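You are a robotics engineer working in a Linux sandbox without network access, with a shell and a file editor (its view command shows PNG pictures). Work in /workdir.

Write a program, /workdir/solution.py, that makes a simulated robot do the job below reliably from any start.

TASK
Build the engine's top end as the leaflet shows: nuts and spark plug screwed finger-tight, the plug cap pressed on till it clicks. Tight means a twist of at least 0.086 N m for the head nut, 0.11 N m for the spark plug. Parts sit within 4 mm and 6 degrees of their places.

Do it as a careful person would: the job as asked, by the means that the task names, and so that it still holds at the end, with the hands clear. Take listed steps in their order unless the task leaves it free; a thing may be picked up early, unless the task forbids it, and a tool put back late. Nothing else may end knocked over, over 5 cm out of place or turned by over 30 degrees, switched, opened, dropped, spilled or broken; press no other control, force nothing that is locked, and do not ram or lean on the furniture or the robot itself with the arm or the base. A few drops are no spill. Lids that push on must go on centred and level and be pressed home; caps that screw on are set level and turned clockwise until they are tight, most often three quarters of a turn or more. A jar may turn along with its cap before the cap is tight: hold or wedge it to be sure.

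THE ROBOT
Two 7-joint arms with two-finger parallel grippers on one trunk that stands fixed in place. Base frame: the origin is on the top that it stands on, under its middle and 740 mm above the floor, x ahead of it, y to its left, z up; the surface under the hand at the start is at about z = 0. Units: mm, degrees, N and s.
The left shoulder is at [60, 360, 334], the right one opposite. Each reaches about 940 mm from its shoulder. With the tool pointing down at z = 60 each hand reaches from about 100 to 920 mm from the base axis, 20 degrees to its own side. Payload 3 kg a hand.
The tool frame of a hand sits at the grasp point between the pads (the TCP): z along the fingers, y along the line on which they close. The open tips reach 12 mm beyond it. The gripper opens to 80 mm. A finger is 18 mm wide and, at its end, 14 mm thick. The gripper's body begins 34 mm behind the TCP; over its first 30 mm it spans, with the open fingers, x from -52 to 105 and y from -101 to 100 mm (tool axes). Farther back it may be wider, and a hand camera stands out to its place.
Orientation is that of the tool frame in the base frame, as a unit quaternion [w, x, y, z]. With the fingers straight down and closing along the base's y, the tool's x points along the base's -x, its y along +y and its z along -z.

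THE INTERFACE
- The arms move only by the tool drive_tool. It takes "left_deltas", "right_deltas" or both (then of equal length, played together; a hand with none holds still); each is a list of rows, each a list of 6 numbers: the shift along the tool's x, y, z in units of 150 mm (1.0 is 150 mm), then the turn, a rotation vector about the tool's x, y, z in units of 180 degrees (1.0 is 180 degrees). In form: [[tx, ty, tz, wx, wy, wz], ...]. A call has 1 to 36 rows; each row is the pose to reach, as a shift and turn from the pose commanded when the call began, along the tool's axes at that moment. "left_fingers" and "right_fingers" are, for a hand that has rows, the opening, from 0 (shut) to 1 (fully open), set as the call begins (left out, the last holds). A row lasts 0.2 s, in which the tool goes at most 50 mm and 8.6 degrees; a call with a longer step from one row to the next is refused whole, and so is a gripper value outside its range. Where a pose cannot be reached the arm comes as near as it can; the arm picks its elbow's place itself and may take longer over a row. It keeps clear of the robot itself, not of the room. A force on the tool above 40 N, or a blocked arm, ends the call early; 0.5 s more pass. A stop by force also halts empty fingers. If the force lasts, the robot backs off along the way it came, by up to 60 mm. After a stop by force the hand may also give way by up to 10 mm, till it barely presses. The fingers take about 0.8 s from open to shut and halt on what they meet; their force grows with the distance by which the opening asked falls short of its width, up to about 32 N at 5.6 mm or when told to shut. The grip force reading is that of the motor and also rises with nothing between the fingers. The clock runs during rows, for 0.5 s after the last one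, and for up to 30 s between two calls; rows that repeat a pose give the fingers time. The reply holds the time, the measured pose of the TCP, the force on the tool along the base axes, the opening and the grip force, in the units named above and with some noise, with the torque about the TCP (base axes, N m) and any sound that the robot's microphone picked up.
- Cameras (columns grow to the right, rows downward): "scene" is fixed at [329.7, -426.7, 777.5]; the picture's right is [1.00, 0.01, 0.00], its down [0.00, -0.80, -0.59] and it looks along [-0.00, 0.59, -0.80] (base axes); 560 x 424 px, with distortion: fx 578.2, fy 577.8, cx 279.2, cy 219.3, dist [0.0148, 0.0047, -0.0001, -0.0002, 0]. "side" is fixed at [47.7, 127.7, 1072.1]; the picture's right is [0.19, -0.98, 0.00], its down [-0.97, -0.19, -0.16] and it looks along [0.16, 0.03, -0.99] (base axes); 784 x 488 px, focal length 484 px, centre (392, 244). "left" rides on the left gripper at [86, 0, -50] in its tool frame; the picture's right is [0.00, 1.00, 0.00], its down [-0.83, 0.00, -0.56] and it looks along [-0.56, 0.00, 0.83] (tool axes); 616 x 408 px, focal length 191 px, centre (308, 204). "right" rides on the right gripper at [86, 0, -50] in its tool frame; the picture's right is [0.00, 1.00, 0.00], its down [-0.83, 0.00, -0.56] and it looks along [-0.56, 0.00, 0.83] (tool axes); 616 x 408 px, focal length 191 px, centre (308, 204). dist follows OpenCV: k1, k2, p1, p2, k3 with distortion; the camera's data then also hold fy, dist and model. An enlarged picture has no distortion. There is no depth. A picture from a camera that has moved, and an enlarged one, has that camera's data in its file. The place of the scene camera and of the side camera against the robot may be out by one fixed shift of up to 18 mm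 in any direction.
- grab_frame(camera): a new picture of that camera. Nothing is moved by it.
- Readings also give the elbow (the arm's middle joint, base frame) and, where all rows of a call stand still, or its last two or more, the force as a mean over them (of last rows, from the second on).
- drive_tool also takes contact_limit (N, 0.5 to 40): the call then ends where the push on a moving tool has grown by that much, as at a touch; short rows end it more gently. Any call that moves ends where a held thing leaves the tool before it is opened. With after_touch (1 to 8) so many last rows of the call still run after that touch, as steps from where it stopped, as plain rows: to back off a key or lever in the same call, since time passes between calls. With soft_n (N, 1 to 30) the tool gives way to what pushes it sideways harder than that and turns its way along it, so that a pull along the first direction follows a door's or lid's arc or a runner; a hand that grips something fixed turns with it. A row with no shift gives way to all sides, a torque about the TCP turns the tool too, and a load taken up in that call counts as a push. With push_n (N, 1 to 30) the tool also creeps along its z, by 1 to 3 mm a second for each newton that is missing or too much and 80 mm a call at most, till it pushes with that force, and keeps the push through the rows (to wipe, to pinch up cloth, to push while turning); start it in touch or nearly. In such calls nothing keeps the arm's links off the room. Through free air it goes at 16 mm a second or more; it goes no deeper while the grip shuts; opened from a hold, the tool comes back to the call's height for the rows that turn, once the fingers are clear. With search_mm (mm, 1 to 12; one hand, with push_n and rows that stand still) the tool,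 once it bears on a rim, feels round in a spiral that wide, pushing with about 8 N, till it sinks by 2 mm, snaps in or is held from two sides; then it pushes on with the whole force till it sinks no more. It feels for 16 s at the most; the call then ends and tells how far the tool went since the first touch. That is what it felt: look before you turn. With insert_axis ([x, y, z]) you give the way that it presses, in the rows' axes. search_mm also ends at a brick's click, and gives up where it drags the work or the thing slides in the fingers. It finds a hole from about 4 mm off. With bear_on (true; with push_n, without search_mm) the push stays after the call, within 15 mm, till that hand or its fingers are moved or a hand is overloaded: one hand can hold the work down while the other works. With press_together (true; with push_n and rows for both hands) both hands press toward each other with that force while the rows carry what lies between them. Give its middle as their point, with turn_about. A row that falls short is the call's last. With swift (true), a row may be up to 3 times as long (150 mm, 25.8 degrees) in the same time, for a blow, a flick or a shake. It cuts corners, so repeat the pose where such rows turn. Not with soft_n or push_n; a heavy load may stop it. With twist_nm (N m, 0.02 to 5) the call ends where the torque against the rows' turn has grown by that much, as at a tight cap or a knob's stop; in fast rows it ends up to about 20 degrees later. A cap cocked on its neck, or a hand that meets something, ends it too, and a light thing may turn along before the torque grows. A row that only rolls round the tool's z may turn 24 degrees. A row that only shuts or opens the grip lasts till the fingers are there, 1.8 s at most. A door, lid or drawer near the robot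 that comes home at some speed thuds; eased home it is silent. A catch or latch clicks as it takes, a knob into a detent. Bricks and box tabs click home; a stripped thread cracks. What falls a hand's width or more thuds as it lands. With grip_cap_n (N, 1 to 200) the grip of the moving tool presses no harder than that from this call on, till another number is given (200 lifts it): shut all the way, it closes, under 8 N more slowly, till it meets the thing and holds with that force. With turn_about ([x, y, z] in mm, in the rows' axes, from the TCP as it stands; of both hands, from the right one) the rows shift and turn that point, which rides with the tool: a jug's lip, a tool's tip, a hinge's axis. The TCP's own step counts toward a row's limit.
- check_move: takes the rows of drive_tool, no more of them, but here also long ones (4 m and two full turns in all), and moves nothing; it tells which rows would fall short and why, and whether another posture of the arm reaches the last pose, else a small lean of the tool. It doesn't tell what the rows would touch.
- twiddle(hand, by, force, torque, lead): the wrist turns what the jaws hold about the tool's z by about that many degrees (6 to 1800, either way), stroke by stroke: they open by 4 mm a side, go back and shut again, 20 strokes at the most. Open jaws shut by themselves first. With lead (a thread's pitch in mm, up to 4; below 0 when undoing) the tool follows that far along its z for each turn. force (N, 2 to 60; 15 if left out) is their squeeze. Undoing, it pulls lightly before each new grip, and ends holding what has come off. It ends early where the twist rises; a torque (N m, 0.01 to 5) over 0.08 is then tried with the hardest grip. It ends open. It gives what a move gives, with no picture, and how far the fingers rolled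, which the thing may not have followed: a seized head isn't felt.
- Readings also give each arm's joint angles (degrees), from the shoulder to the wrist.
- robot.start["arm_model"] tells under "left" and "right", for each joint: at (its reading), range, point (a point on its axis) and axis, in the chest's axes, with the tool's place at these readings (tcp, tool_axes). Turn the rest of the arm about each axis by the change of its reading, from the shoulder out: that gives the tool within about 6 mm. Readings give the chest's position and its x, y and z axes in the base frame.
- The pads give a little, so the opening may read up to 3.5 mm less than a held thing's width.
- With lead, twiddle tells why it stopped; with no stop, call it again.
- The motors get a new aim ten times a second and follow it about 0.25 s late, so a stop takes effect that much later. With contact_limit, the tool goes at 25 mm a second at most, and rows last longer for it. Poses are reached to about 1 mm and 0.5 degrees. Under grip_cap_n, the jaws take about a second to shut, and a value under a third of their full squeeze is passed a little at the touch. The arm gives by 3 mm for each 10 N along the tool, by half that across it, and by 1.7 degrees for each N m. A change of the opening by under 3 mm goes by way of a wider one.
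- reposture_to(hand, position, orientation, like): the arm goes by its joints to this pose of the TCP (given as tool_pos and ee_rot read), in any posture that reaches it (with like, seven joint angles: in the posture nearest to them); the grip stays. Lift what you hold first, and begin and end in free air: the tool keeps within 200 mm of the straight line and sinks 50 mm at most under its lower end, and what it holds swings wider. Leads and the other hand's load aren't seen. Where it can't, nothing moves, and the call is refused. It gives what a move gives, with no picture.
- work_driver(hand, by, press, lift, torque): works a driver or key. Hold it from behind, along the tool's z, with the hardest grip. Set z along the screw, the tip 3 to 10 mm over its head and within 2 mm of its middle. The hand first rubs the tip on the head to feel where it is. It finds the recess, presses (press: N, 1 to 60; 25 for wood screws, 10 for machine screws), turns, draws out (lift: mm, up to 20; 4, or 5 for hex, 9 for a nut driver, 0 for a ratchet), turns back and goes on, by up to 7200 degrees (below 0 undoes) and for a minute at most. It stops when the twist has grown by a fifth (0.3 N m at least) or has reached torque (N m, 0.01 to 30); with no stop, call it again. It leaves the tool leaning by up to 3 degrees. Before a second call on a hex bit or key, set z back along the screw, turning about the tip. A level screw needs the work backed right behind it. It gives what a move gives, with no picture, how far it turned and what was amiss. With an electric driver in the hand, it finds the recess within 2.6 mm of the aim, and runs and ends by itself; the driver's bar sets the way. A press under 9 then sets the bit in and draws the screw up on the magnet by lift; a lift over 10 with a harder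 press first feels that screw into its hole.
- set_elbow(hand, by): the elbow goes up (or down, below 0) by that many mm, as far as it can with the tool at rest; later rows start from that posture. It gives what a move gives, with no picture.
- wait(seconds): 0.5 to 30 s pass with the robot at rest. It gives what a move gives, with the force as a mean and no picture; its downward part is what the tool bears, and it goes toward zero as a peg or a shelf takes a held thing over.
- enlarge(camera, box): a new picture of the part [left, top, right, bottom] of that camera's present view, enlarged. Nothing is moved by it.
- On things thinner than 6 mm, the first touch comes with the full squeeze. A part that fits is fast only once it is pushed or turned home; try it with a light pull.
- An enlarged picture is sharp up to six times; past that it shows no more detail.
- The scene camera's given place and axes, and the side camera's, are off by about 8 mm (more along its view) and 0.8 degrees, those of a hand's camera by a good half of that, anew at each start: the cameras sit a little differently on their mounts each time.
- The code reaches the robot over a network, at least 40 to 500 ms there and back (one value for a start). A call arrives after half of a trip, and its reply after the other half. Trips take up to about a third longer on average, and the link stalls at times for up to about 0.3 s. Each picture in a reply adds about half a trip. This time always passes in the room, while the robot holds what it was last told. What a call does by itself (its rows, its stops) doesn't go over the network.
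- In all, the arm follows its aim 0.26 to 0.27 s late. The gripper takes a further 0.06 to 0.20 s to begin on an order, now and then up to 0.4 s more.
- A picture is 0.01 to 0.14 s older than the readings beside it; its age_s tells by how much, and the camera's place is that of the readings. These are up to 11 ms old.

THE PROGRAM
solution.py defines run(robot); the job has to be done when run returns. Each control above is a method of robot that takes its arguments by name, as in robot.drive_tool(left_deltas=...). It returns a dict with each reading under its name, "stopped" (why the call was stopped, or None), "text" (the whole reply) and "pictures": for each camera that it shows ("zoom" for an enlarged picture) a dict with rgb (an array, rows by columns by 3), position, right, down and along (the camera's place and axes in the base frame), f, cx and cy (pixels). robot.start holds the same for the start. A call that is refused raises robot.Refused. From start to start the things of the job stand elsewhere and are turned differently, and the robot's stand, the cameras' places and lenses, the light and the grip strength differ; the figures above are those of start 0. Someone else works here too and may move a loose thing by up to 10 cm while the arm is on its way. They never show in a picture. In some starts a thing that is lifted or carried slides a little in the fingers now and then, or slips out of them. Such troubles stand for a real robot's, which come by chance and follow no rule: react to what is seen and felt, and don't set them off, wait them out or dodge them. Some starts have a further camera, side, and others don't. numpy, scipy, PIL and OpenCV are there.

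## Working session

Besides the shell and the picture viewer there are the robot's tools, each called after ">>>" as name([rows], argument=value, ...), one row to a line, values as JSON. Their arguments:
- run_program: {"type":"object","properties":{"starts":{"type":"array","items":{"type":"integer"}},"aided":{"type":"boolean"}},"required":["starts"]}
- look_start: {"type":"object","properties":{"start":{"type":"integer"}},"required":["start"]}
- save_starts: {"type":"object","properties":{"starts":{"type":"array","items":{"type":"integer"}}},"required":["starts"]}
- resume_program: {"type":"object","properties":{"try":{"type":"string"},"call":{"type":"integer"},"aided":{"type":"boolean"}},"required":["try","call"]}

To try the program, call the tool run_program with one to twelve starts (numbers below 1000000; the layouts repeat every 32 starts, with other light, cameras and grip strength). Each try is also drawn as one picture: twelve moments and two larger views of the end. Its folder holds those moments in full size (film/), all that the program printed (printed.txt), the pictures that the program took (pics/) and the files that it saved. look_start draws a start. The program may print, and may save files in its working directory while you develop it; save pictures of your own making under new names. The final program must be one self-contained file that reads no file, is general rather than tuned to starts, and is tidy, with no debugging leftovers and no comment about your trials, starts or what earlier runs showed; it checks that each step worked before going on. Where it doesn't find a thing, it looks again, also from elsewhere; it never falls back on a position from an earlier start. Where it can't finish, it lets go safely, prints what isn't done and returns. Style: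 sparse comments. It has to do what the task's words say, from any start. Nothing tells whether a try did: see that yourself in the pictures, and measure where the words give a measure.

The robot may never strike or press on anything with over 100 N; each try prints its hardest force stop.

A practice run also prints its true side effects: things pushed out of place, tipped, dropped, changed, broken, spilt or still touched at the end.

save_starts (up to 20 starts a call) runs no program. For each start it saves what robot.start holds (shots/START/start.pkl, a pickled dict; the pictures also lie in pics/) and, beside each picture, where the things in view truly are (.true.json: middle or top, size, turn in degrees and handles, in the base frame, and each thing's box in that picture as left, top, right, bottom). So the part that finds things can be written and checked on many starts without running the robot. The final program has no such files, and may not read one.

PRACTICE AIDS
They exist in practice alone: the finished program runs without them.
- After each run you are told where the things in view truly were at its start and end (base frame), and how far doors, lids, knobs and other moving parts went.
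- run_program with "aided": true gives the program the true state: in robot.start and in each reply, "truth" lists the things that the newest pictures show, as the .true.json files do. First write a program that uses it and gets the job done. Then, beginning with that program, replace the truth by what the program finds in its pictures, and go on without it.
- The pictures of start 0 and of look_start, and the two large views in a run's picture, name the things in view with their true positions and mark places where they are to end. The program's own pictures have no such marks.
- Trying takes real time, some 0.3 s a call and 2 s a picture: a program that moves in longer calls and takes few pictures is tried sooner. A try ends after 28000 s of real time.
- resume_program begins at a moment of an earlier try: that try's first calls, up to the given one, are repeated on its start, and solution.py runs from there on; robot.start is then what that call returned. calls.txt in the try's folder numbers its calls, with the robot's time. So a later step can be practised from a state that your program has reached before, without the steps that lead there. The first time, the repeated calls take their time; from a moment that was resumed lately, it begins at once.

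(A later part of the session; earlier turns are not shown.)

```bash
cd /workdir; wc -l src/*.py; cat src/90_job.py
```

```text
   89 src/10_geom.py
   81 src/20_kin.py
   73 src/30_room.py
  214 src/40_arm.py
   90 src/50_shape.py
  132 src/55_parts.py
  200 src/60_view.py
  169 src/70_cell.py
  206 src/75_find.py
   83 src/80_grip.py
  375 src/90_job.py
 1712 total
class Seat:
    """Where a part goes on the engine, with the heights of its foot as it enters, as the hand stops, and at rest."""

    def __init__(self, name, place, yaws, entry, stop, rest, push=2.5, pitch=0.0, torque=0.0):
        self.kind, self.place, self.yaws = KINDS[name], place, yaws
        self.entry, self.stop, self.rest = entry, stop, rest
        self.push, self.pitch, self.torque = push, pitch, torque
        self.clicks = name == "plug cap"
        self.slides = stop > rest and not pitch and not self.clicks

    def pose(self, height, yaw=None):
        return upright((*self.place, height), self.yaws[0] if yaw is None else yaw)


ANY, SQUARE = range(0, 360, 30), range(0, 360, 90)
LEAFLET_STEPS = [
    Seat("reed valve", (0, POCKET_Y), (90, 270), POCKET_TOP, 54, 54),
    *[Seat("dowel", stud, ANY, STUD_TOP, 160, 93) for stud in STUDS[::2]],
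    Seat("base gasket", (0, 0), SQUARE, STUD_TOP, 166, DECK, 2),
    Seat("barrel", (0, 0), (-90,), STUD_TOP, 101.5, 101.5, 6),
    Seat("head gasket", (0, 0), SQUARE, STUD_TOP, 172, 167.5, 2),
    Seat("head", (0, 0), (90, 270), STUD_TOP, 169, 169, 4),
    *[Seat("nut", stud, ANY, STUD_TOP, 199, 193, pitch=1.0, torque=0.11) for stud in STUDS],
    Seat("spark plug", (0, 0), ANY, 193, 186.6, 180.6, pitch=1.25, torque=0.14),
    Seat("plug cap", (0, 0), ANY, 253, 216.6, 215.6, 4)]
PECKS = sorted(0.7 * grid((-4, 5), (-1, 2), 1), key=lambda p: norm(p * (1, 2.2, 0)))
SIDE_STIFFNESS = 6.6


class Job:
    def __init__(self, robot):
        self.cell = Cell(robot)
        self.finder, self.planner = Finder(self.cell), Planner(self.cell)
        self.built = []

    def own(self, arm, pose):
        """A pose on the engine as this arm measured it."""
        return arm.engine @ self.cell.engine.inv @ pose

    def goals(self, seat):
        return [(0, [self.cell.engine @ seat.pose(z, yaw) for z in (seat.entry + 8, seat.stop)]) for yaw in seat.yaws]

    def clearings(self, thing):
        """Goals that stand a thing on the emptiest places of the bench."""
        spots = self.cell.engine.at(grid((-200, 160), (-330, 330), 20))
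        room = self.cell.solids(("bench", thing)) + [s for arm in self.cell.arms for s in arm.base]
        tall = [s for s in room if s.distance(s.pose.p * vec(1, 1, 0) + 90 * Z) < 25 or s.pose.p[2] > 90]
        clear = gap(room, spots[:, None] + 10 * Z, most=150) - thing.kind.size / 2
        cost = 3 * np.maximum(45 - clear, 0) + 150 - gap(tall, spots[:, None] + 70 * Z, most=150) + 0.05 * norm(spots - thing.middle, axis=1)
        cost[clear < 15] = np.inf
        goals = []
        while len(goals) < 48 and np.isfinite(cost.min()):
            spot, penalty = spots[cost.argmin()], cost.min()
            goals += [(penalty, [upright(spot + Z * h, yaw) for h in (40, 0)]) for yaw in ANY]
            cost[norm(spots - spot, axis=1) < 110] = np.inf
        return goals

    def hover(self, arm, tool, opening):
        """Brings the open hand over a grip; False, and the grip is not chosen again, if it does not get there."""
        arm.grip(opening)
        try:
            self.cell.go(arm, [tool + Z * HOVER, tool])
            return True
        except Failed as trouble:
            log(trouble)
            self.planner.barred.append((arm, tool))
            return False

    def descend(self, arm, tool):
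        arm.move(tool + Z * 40)
        arm.move(tool, 5, contact_limit=6)
        if norm(arm.pose.p - tool.p) < 3:
            arm.settle(tool, 0.5)
            return True
        log("blocked", arm.pose.p - tool.p, arm.force)
        self.planner.barred.append((arm, tool))
        arm.move(tool + Z * HOVER)
        return False

    def seize(self, arm, thing, grip):
        arm.grip(0)
        held = arm.pose.inv @ thing.pose
        log("gripped", arm.opening, arm.force, held.p)
        if abs(arm.opening - grip.width) > 4.5:
            arm.grip(grip.opening)
            arm.shift(Z * HOVER)
            raise Failed(f"the {thing.kind.name} was not gripped")
        arm.thing, arm.held, arm.width = thing, held + Y * (grip.pose.inv.p - held.p)[1], arm.opening

    def take(self, arm, thing, grip):
        """Picks a thing up. False if it turns out to lie otherwise than was planned for."""
        cell, kind, planned = self.cell, thing.kind, thing.pose
        tool = planned @ grip.pose
        log("take", kind.name, arm.side, grip.lean, grip.pose.p, grip.opening, cell.engine.local(planned.p), planned.tilt)
        if not self.hover(arm, tool, grip.opening):
            return False
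        views = []
        for close in (False, True):
            if close and not self.descend(arm, thing.pose @ grip.pose):
                return False
            views.append(cell.look(arm, thing.middle, 1.1 * kind.size + 20))
            there = self.finder.confirm(thing, views[::-1], 0 if close else 8)
            moved = norm(thing.pose.at(kind.skin) - planned.at(kind.skin), axis=1).max()
            if not there or moved > 4 + kind.size / 50:
                log("moved", there, moved)
                arm.move(tool + Z * HOVER)
                if not there:
                    cell.things.remove(thing)
                    self.finder.search(kind, thing.middle, [cell.look(arm)])
                return False
        arm.settle(thing.pose @ grip.pose, 0.4)
        log("before", (arm.pose.inv @ thing.pose).p)
        cell.things.remove(thing)
        self.seize(arm, thing, grip)
        arm.shift(Z * 45, 10)
        return True

    def measure(self, arm):
        """Finds how the held thing sits in the fingers, and gives the view of it."""
        kind, tool, held = arm.thing.kind, arm.pose, arm.held
        whole = self.cell.look(arm, (tool @ held).p + Z * (kind.top / 2 - 8), kind.size + 40)
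        view = self.cell.screened(whole)

        def place(x, _=None):
            return tool @ nudged(held, x, np.zeros(3))

        spin = 3 if kind.period else 0.05
        x = adjust(kind.shape, [view], place, (1, 2, 1, 2, 3, spin), (1.5, 0.8, 0.4, 0.25, 0.2))
        fit = match(kind.shape, [view], [place(x)], 0.3)[0] / kind.usual
        log("in hand", x, fit, arm.opening)
        arm.held = tool.inv @ place(x)
        note(view, kind.name, place(x))
        return whole

    def lower(self, arm, line, floor, push, free):
        """Lowers the held thing along the upright through a pose, giving way to the sides.

        It ends at the height `floor`, or where it bears with `push` more than the force `free`; gives the height reached.
        """
        careful = 5
        for _ in range(150):
            now, force = arm.pose @ arm.held, arm.force - free
            if force[2] > push or now.p[2] < floor + 0.3:
                break
            if norm(force[:2]) > 1.5:
                line, careful = Pose(now.p + force / SIDE_STIFFNESS, line.R), max(careful, 2)
            down = 1.1 if careful > 0 else float(np.clip(now.p[2] - floor, 1.1, 2 - 3 * careful))
            miss = np.r_[(line.p - now.p)[:2], 0, rotvec(line.R @ now.R.T)]
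            step = 0.8 * miss / max(1, norm(miss[:2])) - np.r_[0, 0, min(down, 10), 0, 0, 0]
            stopped = arm.move(nudged(arm.aim, step, now.p), 1.5, **{"contact_limit": push + 1} if down > 1.2 else {})["stopped"]
            careful = 3 if stopped or arm.force[2] - free[2] > 1.2 else careful - 1
            trace(arm, line, free, down, stopped)
        return (arm.pose @ arm.held).p[2]

    def insert(self, arm, seat, line, stop):
        """Feeds the held thing into its seat till its foot is at the height `stop`, feeling round where it catches."""
        bottom = arm.engine.p[2] + stop
        slack = min(2.5, (seat.entry - stop) / 2)
        across = turn(Z, arm.pose.yaw)
        free = arm.rest_force()
        caught, pecks, offset = np.inf, [], np.zeros(3)
        for attempt in range(40):
            foot = self.lower(arm, line + offset, bottom - (0 if seat.slides else 3), seat.push, free)
            log("lowered", attempt, foot - bottom, across.T @ offset, across.T @ ((arm.pose @ arm.held).p - line.p) * vec(1, 1, 0), arm.force - free)
            if foot < bottom + slack:
                return
            if foot < caught - 2.5:
                line, caught, pecks = Pose((arm.pose @ arm.held).p, line.R) if caught < np.inf else line, foot, PECKS[1:]
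            if not pecks:
                break
            last, offset, pecks = (arm.pose @ arm.held).p - line.p, across @ pecks[0], pecks[1:]
            arm.shift(5 * Z + (offset - last) * vec(1, 1, 0) * (caught > arm.engine.p[2] + seat.entry - 3))
            if attempt % 9 == 8:
                self.measure(arm)
        raise Failed(f"the {seat.kind.name} does not go in")

    def let_go(self, arm):
        thing, arm.thing = arm.thing, None
        thing.pose = arm.pose @ arm.held
        arm.grip(arm.opening + (8 if thing.kind.size < 80 else 14))
        return thing

    def set_down(self, arm, goal):
        self.cell.go(arm, [pose @ arm.held.inv for pose in goal])
        self.measure(arm)
        arm.move((goal[-1] + Z * 6) @ arm.held.inv, 10)
        foot = self.lower(arm, goal[-1], goal[-1].p[2] - 4, 2.5, arm.rest_force())
        log("set down", foot, arm.force)
        self.cell.things.append(self.let_go(arm))
        arm.shift(Z * HOVER)

    def fetch(self, seat):
        """Gets a part for a seat into a hand, by way of a better place if need be: (arm, goal)."""
        for _ in range(8):
            things = [thing for thing in self.cell.things if thing.kind is seat.kind]
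            if not things:
                self.finder.search(seat.kind)
                things = [thing for thing in self.cell.things if thing.kind is seat.kind]
            ways = [(t, True, 0 if seat.pitch else 45) for t in things] + [(t, True, 100) for t in things] + [(t, False, 100) for t in things]
            for thing, direct, lean in ways:
                choice = self.planner.choose(thing, self.goals(seat) if direct else self.clearings(thing), lean)
                if choice:
                    break
            else:
                raise Failed(f"no hand gets at the {seat.kind.name}" if things else f"the {seat.kind.name} was not found")
            arm, grip, goal = choice
            if self.take(arm, thing, grip):
                if direct:
                    return arm, goal
                self.set_down(arm, goal)
        raise Failed(f"the {seat.kind.name} could not be picked up")

    def host(self, arm, seat):
        """The shape that shows best where a seat is, its pose as this arm takes it, and its name."""
        name = {"spark plug": "head", "plug cap": "spark plug", "nut": "head"}.get(seat.kind.name)
        for thing in self.built:
            if thing.kind.name == name:
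                return thing.kind.shape, self.own(arm, thing.pose), name
        return ENGINE, arm.engine, "engine"

    def bring(self, seat):
        """Fetches a part and feeds it into its seat; gives the arm that holds it."""
        cell = self.cell
        arm, goal = self.fetch(seat)
        goal = [self.own(arm, pose) for pose in goal]
        cell.go(arm, [pose @ arm.held.inv for pose in goal])
        view = self.measure(arm)
        shape, pose, name = self.host(arm, seat)
        view = cell.screened(view, (name,)).behind([s.within(arm.pose @ arm.held) for s in seat.kind.solids])
        shift, fit = register(view, shape, pose, doubt=0.5)
        log("host", shift, fit, pose.p - arm.engine.p)
        note(view, {"engine": "ENGINE"}.get(name, name), pose + shift)
        sight = goal[0].p - view.pose.p
        line = goal[0] + shift - sight * shift[2] / sight[2]
        if name != "engine" and not any(seat.place):
            line += (pose.p - arm.engine.p) * vec(1, 1, 0)
        arm.move((line - 3 * Z) @ arm.held.inv)
        self.insert(arm, seat, line, seat.stop)
        return arm

    def regrip(self, seat, thing):
        """Takes hold of a part that is on its seat but not home, and feeds it farther; gives the arm."""
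        height = self.cell.engine.local(thing.pose.p)[2]
        stop = min(seat.stop, height - 3) if seat.slides else seat.stop
        way = [thing.pose + 3 * Z, thing.pose + min(0, stop - height) * Z]
        choice = self.planner.choose(thing, [(0, way)], 0 if seat.pitch else 80)
        if not choice:
            raise Failed(f"no hand gets at the {seat.kind.name} on its seat")
        arm, grip, _ = choice
        log("regrip", seat.kind.name, arm.side, grip.lean, grip.pose.p, height)
        thing = Thing(thing.kind, self.own(arm, thing.pose))
        if not (self.hover(arm, thing.pose @ grip.pose, grip.opening) and self.descend(arm, thing.pose @ grip.pose)):
            raise Failed(f"the hand did not get to the {seat.kind.name} on its seat")
        self.seize(arm, thing, grip)
        if height > seat.stop + 1 or seat.slides:
            arm.shift(4 * Z)
            self.insert(arm, seat, thing.pose, stop)
        return arm

    def screw(self, arm, seat):
        """Turns the held part down till it is tight; False if the hand does not point along it."""
        if (arm.pose @ Pose(R=DOWN)).tilt > 4:
            return False
        foot, arm.thing = arm.held.p, None
        for _ in range(3):
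            reply = self.cell.call("twiddle", hand=arm.side, by=1500, lead=seat.pitch, torque=seat.torque, force=15)
            arm.aim = arm.pose
            height = arm.engine.local(arm.pose.at(foot))[2]
            log("twiddle", reply["fingers rolled"], reply["stopped"], height, arm.engine.local(arm.pose.p), arm.force)
            if "twist" in (reply["stopped"] or ""):
                return True
            if height < seat.rest - 3:
                break
        raise Failed(f"the {seat.kind.name} does not come tight")

    def press(self, arm):
        for _ in range(14):
            reply = arm.shift(-1.5 * Z, hold=1)
            log("press", arm.force, arm.engine.local((arm.pose @ arm.held).p), reply.get("heard"))
            if reply.get("heard"):
                return True
            if arm.force[2] > 28:
                break
        raise Failed("the plug cap does not click")

    def withdraw(self, arm, seat):
        if arm.thing:
            self.let_go(arm)
        arm.shift(Z * (max(STUD_TOP, seat.rest + seat.kind.top) + 32 - arm.pose.p[2]))

    def inspect(self, seat, yaws):
        """The part as it sits on its seat, or None if it is not there."""
        cell, kind = self.cell, seat.kind
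        target = cell.engine @ seat.pose(seat.rest + kind.top)
        for arm in sorted(cell.ready, key=lambda a: norm(a.pose.p - target.p)):
            bearings = [(arm.pose.yaw + a, e, r, abs(a) / 2 + 3 * abs(e - 45) + r / 5)
                        for a in range(-180, 180, 20) for e in (45, 55, 65) for r in (200, 260)]
            if cell.go_look(arm, target.p, bearings, ("engine",) * int(kind.size > 60)):
                break
        else:
            raise Failed(f"the seat of the {kind.name} cannot be seen")
        whole = cell.look(arm, target.p + 10 * Z, kind.size + 80)
        shape, pose, name = self.host(arm, seat)
        shift = register(cell.screened(whole, (name,)), shape, pose, doubt=0.5)[0]
        view = cell.screened(whole, ("engine",)).behind([s.grown(-0.3).within(arm.engine) for s in CASE[1:4]])
        frame = arm.engine + shift
        heights = np.arange(seat.rest - 1, min(seat.entry + 2, seat.rest + 40))
        if kind.name == "dowel":
            poses = [frame @ seat.pose(h) for h in heights]
            scores = rim_scores(view, poses)
        else:
            play = grid((-1, 1.1), (-1, 1.1), 0.5)
            sets = [[frame @ seat.pose(h, yaw + spin) + d for d in [0 * Z, *play] for spin in (0, -1.5, 1.5)] for h in heights for yaw in yaws]
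            table = np.array([match(kind.shape, [view], poses, 0.5) for poses in sets]) / kind.usual
            poses, scores = [poses[k] for poses, k in zip(sets, table.argmax(1))], table.max(1)
        pose = poses[scores.argmax()]
        looks = kind.looks(lambda spots: sample(view.rgb, view.project(pose.at(spots))) + 3.0, kind.shape.points)
        log("inspect", kind.name, shift, frame.local(pose.p) - seat.pose(seat.rest).p, scores.max(), looks, scores.reshape(len(heights), -1).max(1)[:12])
        note(view, kind.name, pose)
        if scores.max() < 0.4 or "gasket" in kind.name and not looks:
            return None
        high = frame.local(pose.p)[2] - seat.rest
        if high < 3.5:
            pose -= high * Z
        if kind.period:
            pose = nudged(pose, adjust(kind.shape, [view], lambda x, _: nudged(pose, x), (1, 1, 0.02, 0.02, 0.02, 3), (1, 0.5, 0.25)))
            log("  sits", frame.local(pose.p) - seat.pose(seat.rest).p, wrap(pose.yaw - frame.yaw, 90))
        return Thing(kind, cell.engine @ frame.inv @ pose)

    def recover(self, seat):
        """Frees the hands after a mishap; gives the place where a part was lost, if one was."""
        lost = None
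        for arm in self.cell.arms:
            if arm.thing and arm.opening < 0.5 * arm.width:
                arm.thing, lost = None, arm.pose.p
                arm.grip(arm.width + 6)
            elif arm.thing:
                foot = arm.engine.local((arm.pose @ arm.held).p)
                if norm(foot[:2] - seat.place) < 6 and seat.rest - 5 < foot[2] < seat.entry - 3:
                    self.withdraw(arm, seat)
                    continue
                self.cell.rise(arm)
                choice = self.planner.placing(arm, arm.thing, Grip(arm.held.inv, arm.width, 0, 80), self.clearings(arm.thing), {})
                self.set_down(arm, choice[1] if choice else [arm.thing.pose + Z * h for h in (40, 0)])
        return lost

    def mount(self, seat):
        """Does one step of the leaflet, going on from wherever a mishap leaves the part."""
        cell, kind = self.cell, seat.kind
        thing, lost, fast = None, None, False
        for _ in range(6):
            try:
                arm = self.regrip(seat, thing) if thing else self.bring(seat)
                fast = self.screw(arm, seat) if seat.pitch else self.press(arm) if seat.clicks else True
                self.withdraw(arm, seat)
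                lost = arm.pose.p
            except Failed as trouble:
                print(trouble)
                log("TROUBLE", trouble)
                lost, fast = self.recover(seat), not (seat.pitch or seat.clicks)
            if self.finder.missing(kind) <= 0:
                continue
            thing = self.inspect(seat, (0, 15, 30, 45) if seat.pitch else seat.yaws[:1])
            if thing is None:
                self.finder.search(kind, lost)
            elif fast and cell.engine.local(thing.pose.p)[2] < seat.rest + 3:
                self.built.append(thing)
                cell.wanted.remove(kind.name)
                cell.fixed[kind.name] = cell.fixed.get(kind.name, []) + thing.solids()
                return
        raise Failed(f"the {kind.name} could not be fitted")

    def build(self):
        for seat in LEAFLET_STEPS[len(self.built):]:
            self.mount(seat)
```

```bash
cd /workdir; cat src/80_grip.py src/55_parts.py
```

```text
HOVER = 70.0


class Grip:
    """A way to hold a thing: the tool's pose in the thing's frame, and the width between the fingers."""

    def __init__(self, pose, width, lean, opening):
        self.pose, self.width, self.lean, self.opening = pose, width, lean, opening


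class Planner:
    """Chooses the arm and the grip with which a thing is taken and put elsewhere."""

    def __init__(self, cell):
        self.cell = cell
        self.barred = []

    def allowed(self, arm, tool):
        return not any(arm is other and norm(tool.p - pose.p) < 25 and norm(rotvec(tool.R.T @ pose.R)) < 25 for other, pose in self.barred)

    def grips(self, thing, lean):
        """The grips of this lean, either way, that leave the hand room, each with a penalty, best first."""
        kind, found = thing.kind, []
        room = self.cell.solids((thing, "bench")) + [s for arm in self.cell.arms for s in arm.base]
        room = [s for s in room if s.distance(thing.middle) < 300]
        for hold in kind.holds:
            for yaw, signed in itertools.product(hold.yaws, {lean, -lean}):
                tool = thing.pose @ hand_pose(hold.point, yaw, signed) @ Pose((0, 0, -hold.back))
                slant = np.degrees(np.arccos(np.clip(-tool.R[2, 2], -1, 1)))
                if slant > 82 or abs(tool.R[2, 1]) > 0.1 + 0.4 * (lean == 0):
                    continue
                for opening in (min(80, hold.width + 14), hold.width + 7):
                    tips = finger_skin(opening)
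                    tool += Z * max(0, 1.5 - tool.at(tips)[:, 2].min())
                    hull = tool.at(HAND_HULL)
                    if hull[:, 2].min() < 4 or gap(room, hull, most=5) < 2 or gap(HAND, tool.local(thing.pose.at(kind.skin))) < 1:
                        break
                    way = [tool + Z * h for h in (0, 15, 40, HOVER)]
                    clear = min(gap(room, np.array([p.at(tips) for p in way]), most=20).min() + 1,
                                gap(room, np.array([p.at(HAND_SKIN) for p in way]), most=20).min())
                    if clear > 2:
                        penalty = hold.penalty + 1.5 * lean + slant + 300 / clear - 15 + 30 * (opening < hold.width + 10)
                        found.append((penalty, Grip(thing.pose.inv @ tool, hold.width, signed, opening)))
                        break
        return sorted(found, key=lambda f: f[0])

    def placing(self, arm, thing, grip, goals, memo):
        """The best of some goals, each a thing's poses from first to last, for a grip: (cost, goal) or None."""
        best = None
        shell = np.vstack([HAND_SKIN, finger_skin(min(80, grip.width + 8))])
        for penalty, goal in goals:
            if best and penalty + 60 > best[0]:
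                break
            tools = [p @ grip.pose for p in goal]
            key = (arm.side, *(tools[-1].p / 3).round(), *(tools[-1].R * 8).round().ravel())
            if key not in memo:
                way = [tools[0].toward(tools[-1], k) for k in (0, 0.5, 0.8, 1)]
                clear = arm.hand_gap(way, shell, (thing,), False).min()
                plan = clear > 0.5 and self.cell.plan(arm, tools, grip.pose.local(thing.kind.skin))
                memo[key] = plan and plan[0] + 4 * max(0, 10 - clear)
            if memo[key] and (best is None or memo[key] + penalty < best[0]):
                best = memo[key] + penalty, goal
        return best

    def choose(self, thing, goals, most_lean=180):
        """The best (arm, grip, goal) for taking a thing to one of some goals, or None."""
        options, memo = [], {}
        for lean in range(0, most_lean + 1, 10):
            for penalty, grip in self.grips(thing, lean):
                if options and (penalty > min(o[1] for o in options) + 25 or len(options) > 15):
                    break
                tool = thing.pose @ grip.pose
                way = [tool + Z * HOVER, tool]
                for arm in self.cell.ready:
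                    taking = self.allowed(arm, tool) and self.cell.plan(arm, way)
                    placing = taking and self.placing(arm, thing, grip, goals, memo)
                    if placing:
                        options.append((penalty + taking[0] + placing[0], penalty, arm, grip, placing[1]))
            if options and min(o[1] for o in options) < 3.5 * lean + 50:
                break
        return min(options, key=lambda o: o[0])[2:] if options else None


STUDS = [(-23.0, 23.0), (23.0, -23.0), (-23.0, -23.0), (23.0, 23.0)]
DECK, STUD_TOP, POCKET_TOP, POCKET_Y = 100.0, 201.0, 78.0, -85.0
FINS = [(4.4, 21.5, 10.5), (4.4, -21.5, 10.5), (13.3, 0, 32), (23, 0, 15.5), (31.3, 0, 32), (38.3, 0, 30.5), (45.7, 0, 25.5)]
SIDEWAYS = Pose((0, 0, 0), turn(Y, 90))

ENGINE = Shape(
    [Body(square(59.8, 90, 0, 0, y=-24.9), 5.8, (1, 0, 0.5)),
     Body(square(27, 33, 6, 5, y=-79), POCKET_TOP, (1, 0.3, 0.3)),
     Body(square(34, 34, 86, 6), DECK, (1, 0, 0)),
     rod(45, -34, 34, (0, 0, 0), frame=Pose((0, 0, 50)) @ SIDEWAYS),
     rod(7.5, -64, 64, (0, 0, 0), frame=Pose((0, 0, 50)) @ SIDEWAYS),
     rod(19.8, DECK, 134, (0, 1, 0))] + [rod(3.4, DECK, STUD_TOP, (2, 1, 0), x, y) for x, y in STUDS],
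    [(square(10.5, 15.5, POCKET_TOP, y=POCKET_Y), 2, Z)] + [hole(5.3, DECK, x, y) for x, y in STUDS[::2]], 2.0)
REED = Shape([Body(square(15, 3, 0), square(15, 9.6, 20), (0, 0.5, 0.5)), Body(square(15, 9.6, 20), 25, (0, 0.5, 0)),
              Body(square(23, 18, 25, 7), 30, (1, 0.5, 1)), rod(12.5, 30, 49.5, (1, 1, 0.3))], [hole(8, 50)])
DOWEL = Shape([rod(5, 0, 16)], [hole(4, 16)], 0.6)
GASKET = Shape([Body(square(31.5, 31.5, 0, 5), 1.5, (1, 0, 0.5))],
               [hole(21.3, 1.5)] + [hole(5.3, 1.5, x, y) for x, y in STUDS], 1.5)
BARREL = Shape([Body(square(49, 33, 14, 10), 66, (1, 0.2, 0)), Body(square(33, 33, 0, 5), 14, (0, 0, 0)),
                rod(14, 33, 57, (1, 0.7, 0), frame=Pose((0, 0, 28), turn(X, 90)))],
               [(square(30.5, 30.5, 66, 5), 1, Z), hole(20, 66)] + [hole(5.2, 66, x, y, 1.5) for x, y in STUDS], 1.5)
HEAD = Shape([Body(square(48.5, 33, 0, 11), 5, (0.3, 0, 0.5)), Body(square(46, 31, 5, 8), 23.5, (0, 0, 0))],
             [hole(11.3, 24), hole(7.3, 24)] + [hole(r, 24, x, y) for x, y in STUDS for r in (4.3, 7.2)]
             + [(square(1, half, 24, x=s * x, y=y), 0.5, Z) for s in (-1, 1) for x, y, half in FINS], 1.0)
NUT = Shape([rod(7.3, 0.5, 1.4, (0.5, 0, 1)), rod(6.3, 1.2, 18, (1.5, 0.6, 0), sides=6)], [hole(4.2, 18, weight=1.5)], 0.7)
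PLUG = Shape([rod(6.8, 0, 12, (0, 1, 0.7)), rod(9.2, 12, 22, (0, 1, 0.7)), rod(10.4, 22, 31.5, (1, 0.7, 0.7), sides=6),
              rod(7.8, 31.5, 33.5, (0.5, 0, 0)), rod(5.9, 33.5, 46, (0, 1, 0.5)), rod(5.4, 46, 60, (0, 1, 0)),
              cone(5.4, 60, 3.6, 64, (0, 1, 0)), rod(3, 64, 72.5, (2, 1, 1))])
CAP = Shape([rod(10.4, 0, 9, (0.5, 1, 1)), cone(10.4, 9, 9.2, 12, (0, 1, 0)), rod(9.2, 12, 43.5, (0.5, 1, 0)),
             cone(9.2, 43.5, 6.0, 49, (1, 1, 0))], [hole(3.5, 49, weight=1.5)])
SHEET = Pose((0, 0, 0), turn(X, -28.7))
LEAFLET = Shape([Body(square(210, 0.5, 0), 301, frame=SHEET)], step=5)


class Hold:
    """Where a part may be gripped: about a point, at some turns of the hand, across a width."""

    def __init__(self, point, width, yaws=range(0, 360, 10), penalty=0.0, back=0.0):
        self.point, self.width, self.yaws, self.penalty, self.back = point, width, yaws, penalty, back


class Kind:
    """A kind of part. Its edges match by about `usual`; it is the same after a turn of `period` (0: any turn)."""

    def __init__(self, name, shape, usual, solids, period, holds, looks=lambda colours, edges: True):
        self.name, self.shape, self.solids, self.period, self.holds = name, shape, solids, period, holds
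        self.usual, self.looks = usual, looks
        self.top = max(s.bounds[2, 1] for s in solids)
        self.skin = np.vstack([s.skin(16) for s in solids])
        self.middle = vec(0, 0, self.top / 2)
        self.size = 2 * norm(self.skin - self.middle, axis=1).max()
        self.corners = np.vstack([body.corners for body in shape.bodies])
        self.grain = float(np.clip(self.size / 25, 1.5, 4))

    def laid(self, R):
        """The pose of this orientation with the middle over the origin and the lowest point on it."""
        return Pose(np.r_[-(R @ self.middle)[:2], -(self.corners @ R[2]).min()], R)

    def spun(self, R, period):
        step = np.degrees(4 * self.grain / self.size)
        return [self.laid(turn(Z, a) @ R) for a in np.linspace(0, period, int(period / step) + 1, endpoint=False)]

    def standing(self):
        return self.spun(np.eye(3), self.period)

    def fallen(self):
        """The poses in which it lies on the other faces of its hull."""
        hull, downs = ConvexHull(self.corners), [-Z] + ([turn(X, 22) @ -Z] if self.period <= 60 and self.top > 40 else [])
        for face, plane in zip(hull.simplices, hull.equations):
            shares = np.linalg.lstsq((self.corners[face] - self.middle).T, plane[:3], rcond=None)[0]
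            twins = turn(Z, np.arange(0, 360, self.period if self.period > 60 else 5)) @ plane[:3]
            if shares.min() > -1e-6 and (twins @ np.array(downs).T).max() < 0.98:
                downs.append(plane[:3])
        return [pose for down in downs[1:] for pose in self.spun(aligning(down, -Z), self.period if down[2] > 0.99 else 360)]


def shiny(colours, edges):
    return np.ptp(np.percentile(np.sqrt(colours(edges).mean(1)), (10, 95))) > 1.6


def tinted(spots, low, high):
    """A test of how much redder than green a part is at some spots."""
    def test(colours, _):
        r, g, _ = np.median(colours(spots), 0)
        return low < (r - g) / (r + g) < high
    return test


def gasket(name, low, high):
    return Kind(name, GASKET, 0.62, [Solid((-31.5, 31.5), (-31.5, 31.5), (0, 1.5), 5)], 90,
                [Hold(turn(Z, a) @ (x, 0, z), 63, (a, a + 180), penalty) for a in (0, 90)
                 for x, z, penalty in ((0, 9, 0), (0, 11, 10), (2, 11, 10), (-2, 11, 10), (28, 9, 60), (-28, 9, 60))],
                tinted(ring(25, 1.5), low, high))


KINDS = {k.name: k for k in (
    Kind("reed valve", REED, 0.47, [Solid((-23, 23), (-18, 18), (0, 30), 7), post(12.5, 30, 50)], 180, [Hold((0, 0, 47), 25)]),
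    Kind("dowel", DOWEL, 0.46, [post(5, 0, 16)], 0, [Hold((0, 0, 16), 10), Hold((0, 0, 15), 10, penalty=70, back=6.5)], shiny),
    gasket("base gasket", -1, -0.03),
    Kind("barrel", BARREL, 0.56, [Solid((-49, 49), (-33, 33), (0, 66), 10), Solid((-14, 14), (-57, -33), (14, 42))], 360,
         [Hold((x, 0, 68), 66, (0, 180), 4 * abs(x)) for x in (0, 12, -12, 24, -24)]
         + [Hold((x, 0, 70), 29, (90, 270), 150) for x in (34.5, -34.5)]),
    gasket("head gasket", 0.1, 1),
    Kind("head", HEAD, 0.5, [Solid((-49, 49), (-33, 33), (0, 24), 10)], 180,
         [Hold((x, 0, z), 66, (0, 180), 2.5 * abs(x) + 5 * (z - 17)) for x in (0, 16, -16, 32, -32) for z in (17, 27)]),
    Kind("nut", NUT, 0.5, [post(7.5, 0, 18)], 60,
         [Hold((0, 0, z), 13, range(a, a + 360, 60), 3 * abs(a) + 8 * (z - 17)) for a in (0, 10, -10, 20, -20) for z in (17, 23)],
         shiny),
    Kind("spark plug", PLUG, 0.36, [post(12, 0, 33), post(6, 33, 73)], 60, [Hold((0, 0, 49), 12), Hold((0, 0, 62), 12, penalty=60)], shiny),
    Kind("plug cap", CAP, 0.5, [post(10.5, 0, 49)], 0, [Hold((0, 0, 40), 19), Hold((0, 0, 48), 19, penalty=40)],
         tinted(np.linspace(10 * Z, 40 * Z, 9), 0.25, 1)))}
CASE = [Solid((-60, 60), (-115, 65), (0, 6)), Solid((-27, 27), (-112, -40), (0, POCKET_TOP), 5),
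        Solid((-34, 34), (-34, 34), (0, DECK), 5), post(20, DECK, 136)]
CASE += [post(r, -h, h).within(Pose((0, 0, 50)) @ SIDEWAYS) for r, h in ((45, 37), (18, 45), (8, 65))]
CASE += [post(3.5, DECK, STUD_TOP, x, y) for x, y in STUDS] + [post(7, 0, 12, x, y) for x in (-49, 49) for y in (-104, 54)]
HOLDER = Solid((40, 100), (-330, -190), (0, 39))
RACK = [Solid((-97, -53), (100, 300), (0, 4)), Solid((-91, -83), (105, 295), (0, 18)), Solid((-67, -59), (105, 295), (0, 18))]
SHELVES = [(CASE[0], 6), (HOLDER, 39), (HOLDER, 5), (Solid((-91, -59), (105, 295), (0, 18)), 18)]


class Thing:
    def __init__(self, kind, pose):
        self.kind, self.pose = kind, pose

    @property
    def middle(self):
        return self.pose.at(self.kind.middle)

    def solids(self):
        return [s.within(self.pose) for s in self.kind.solids]
```

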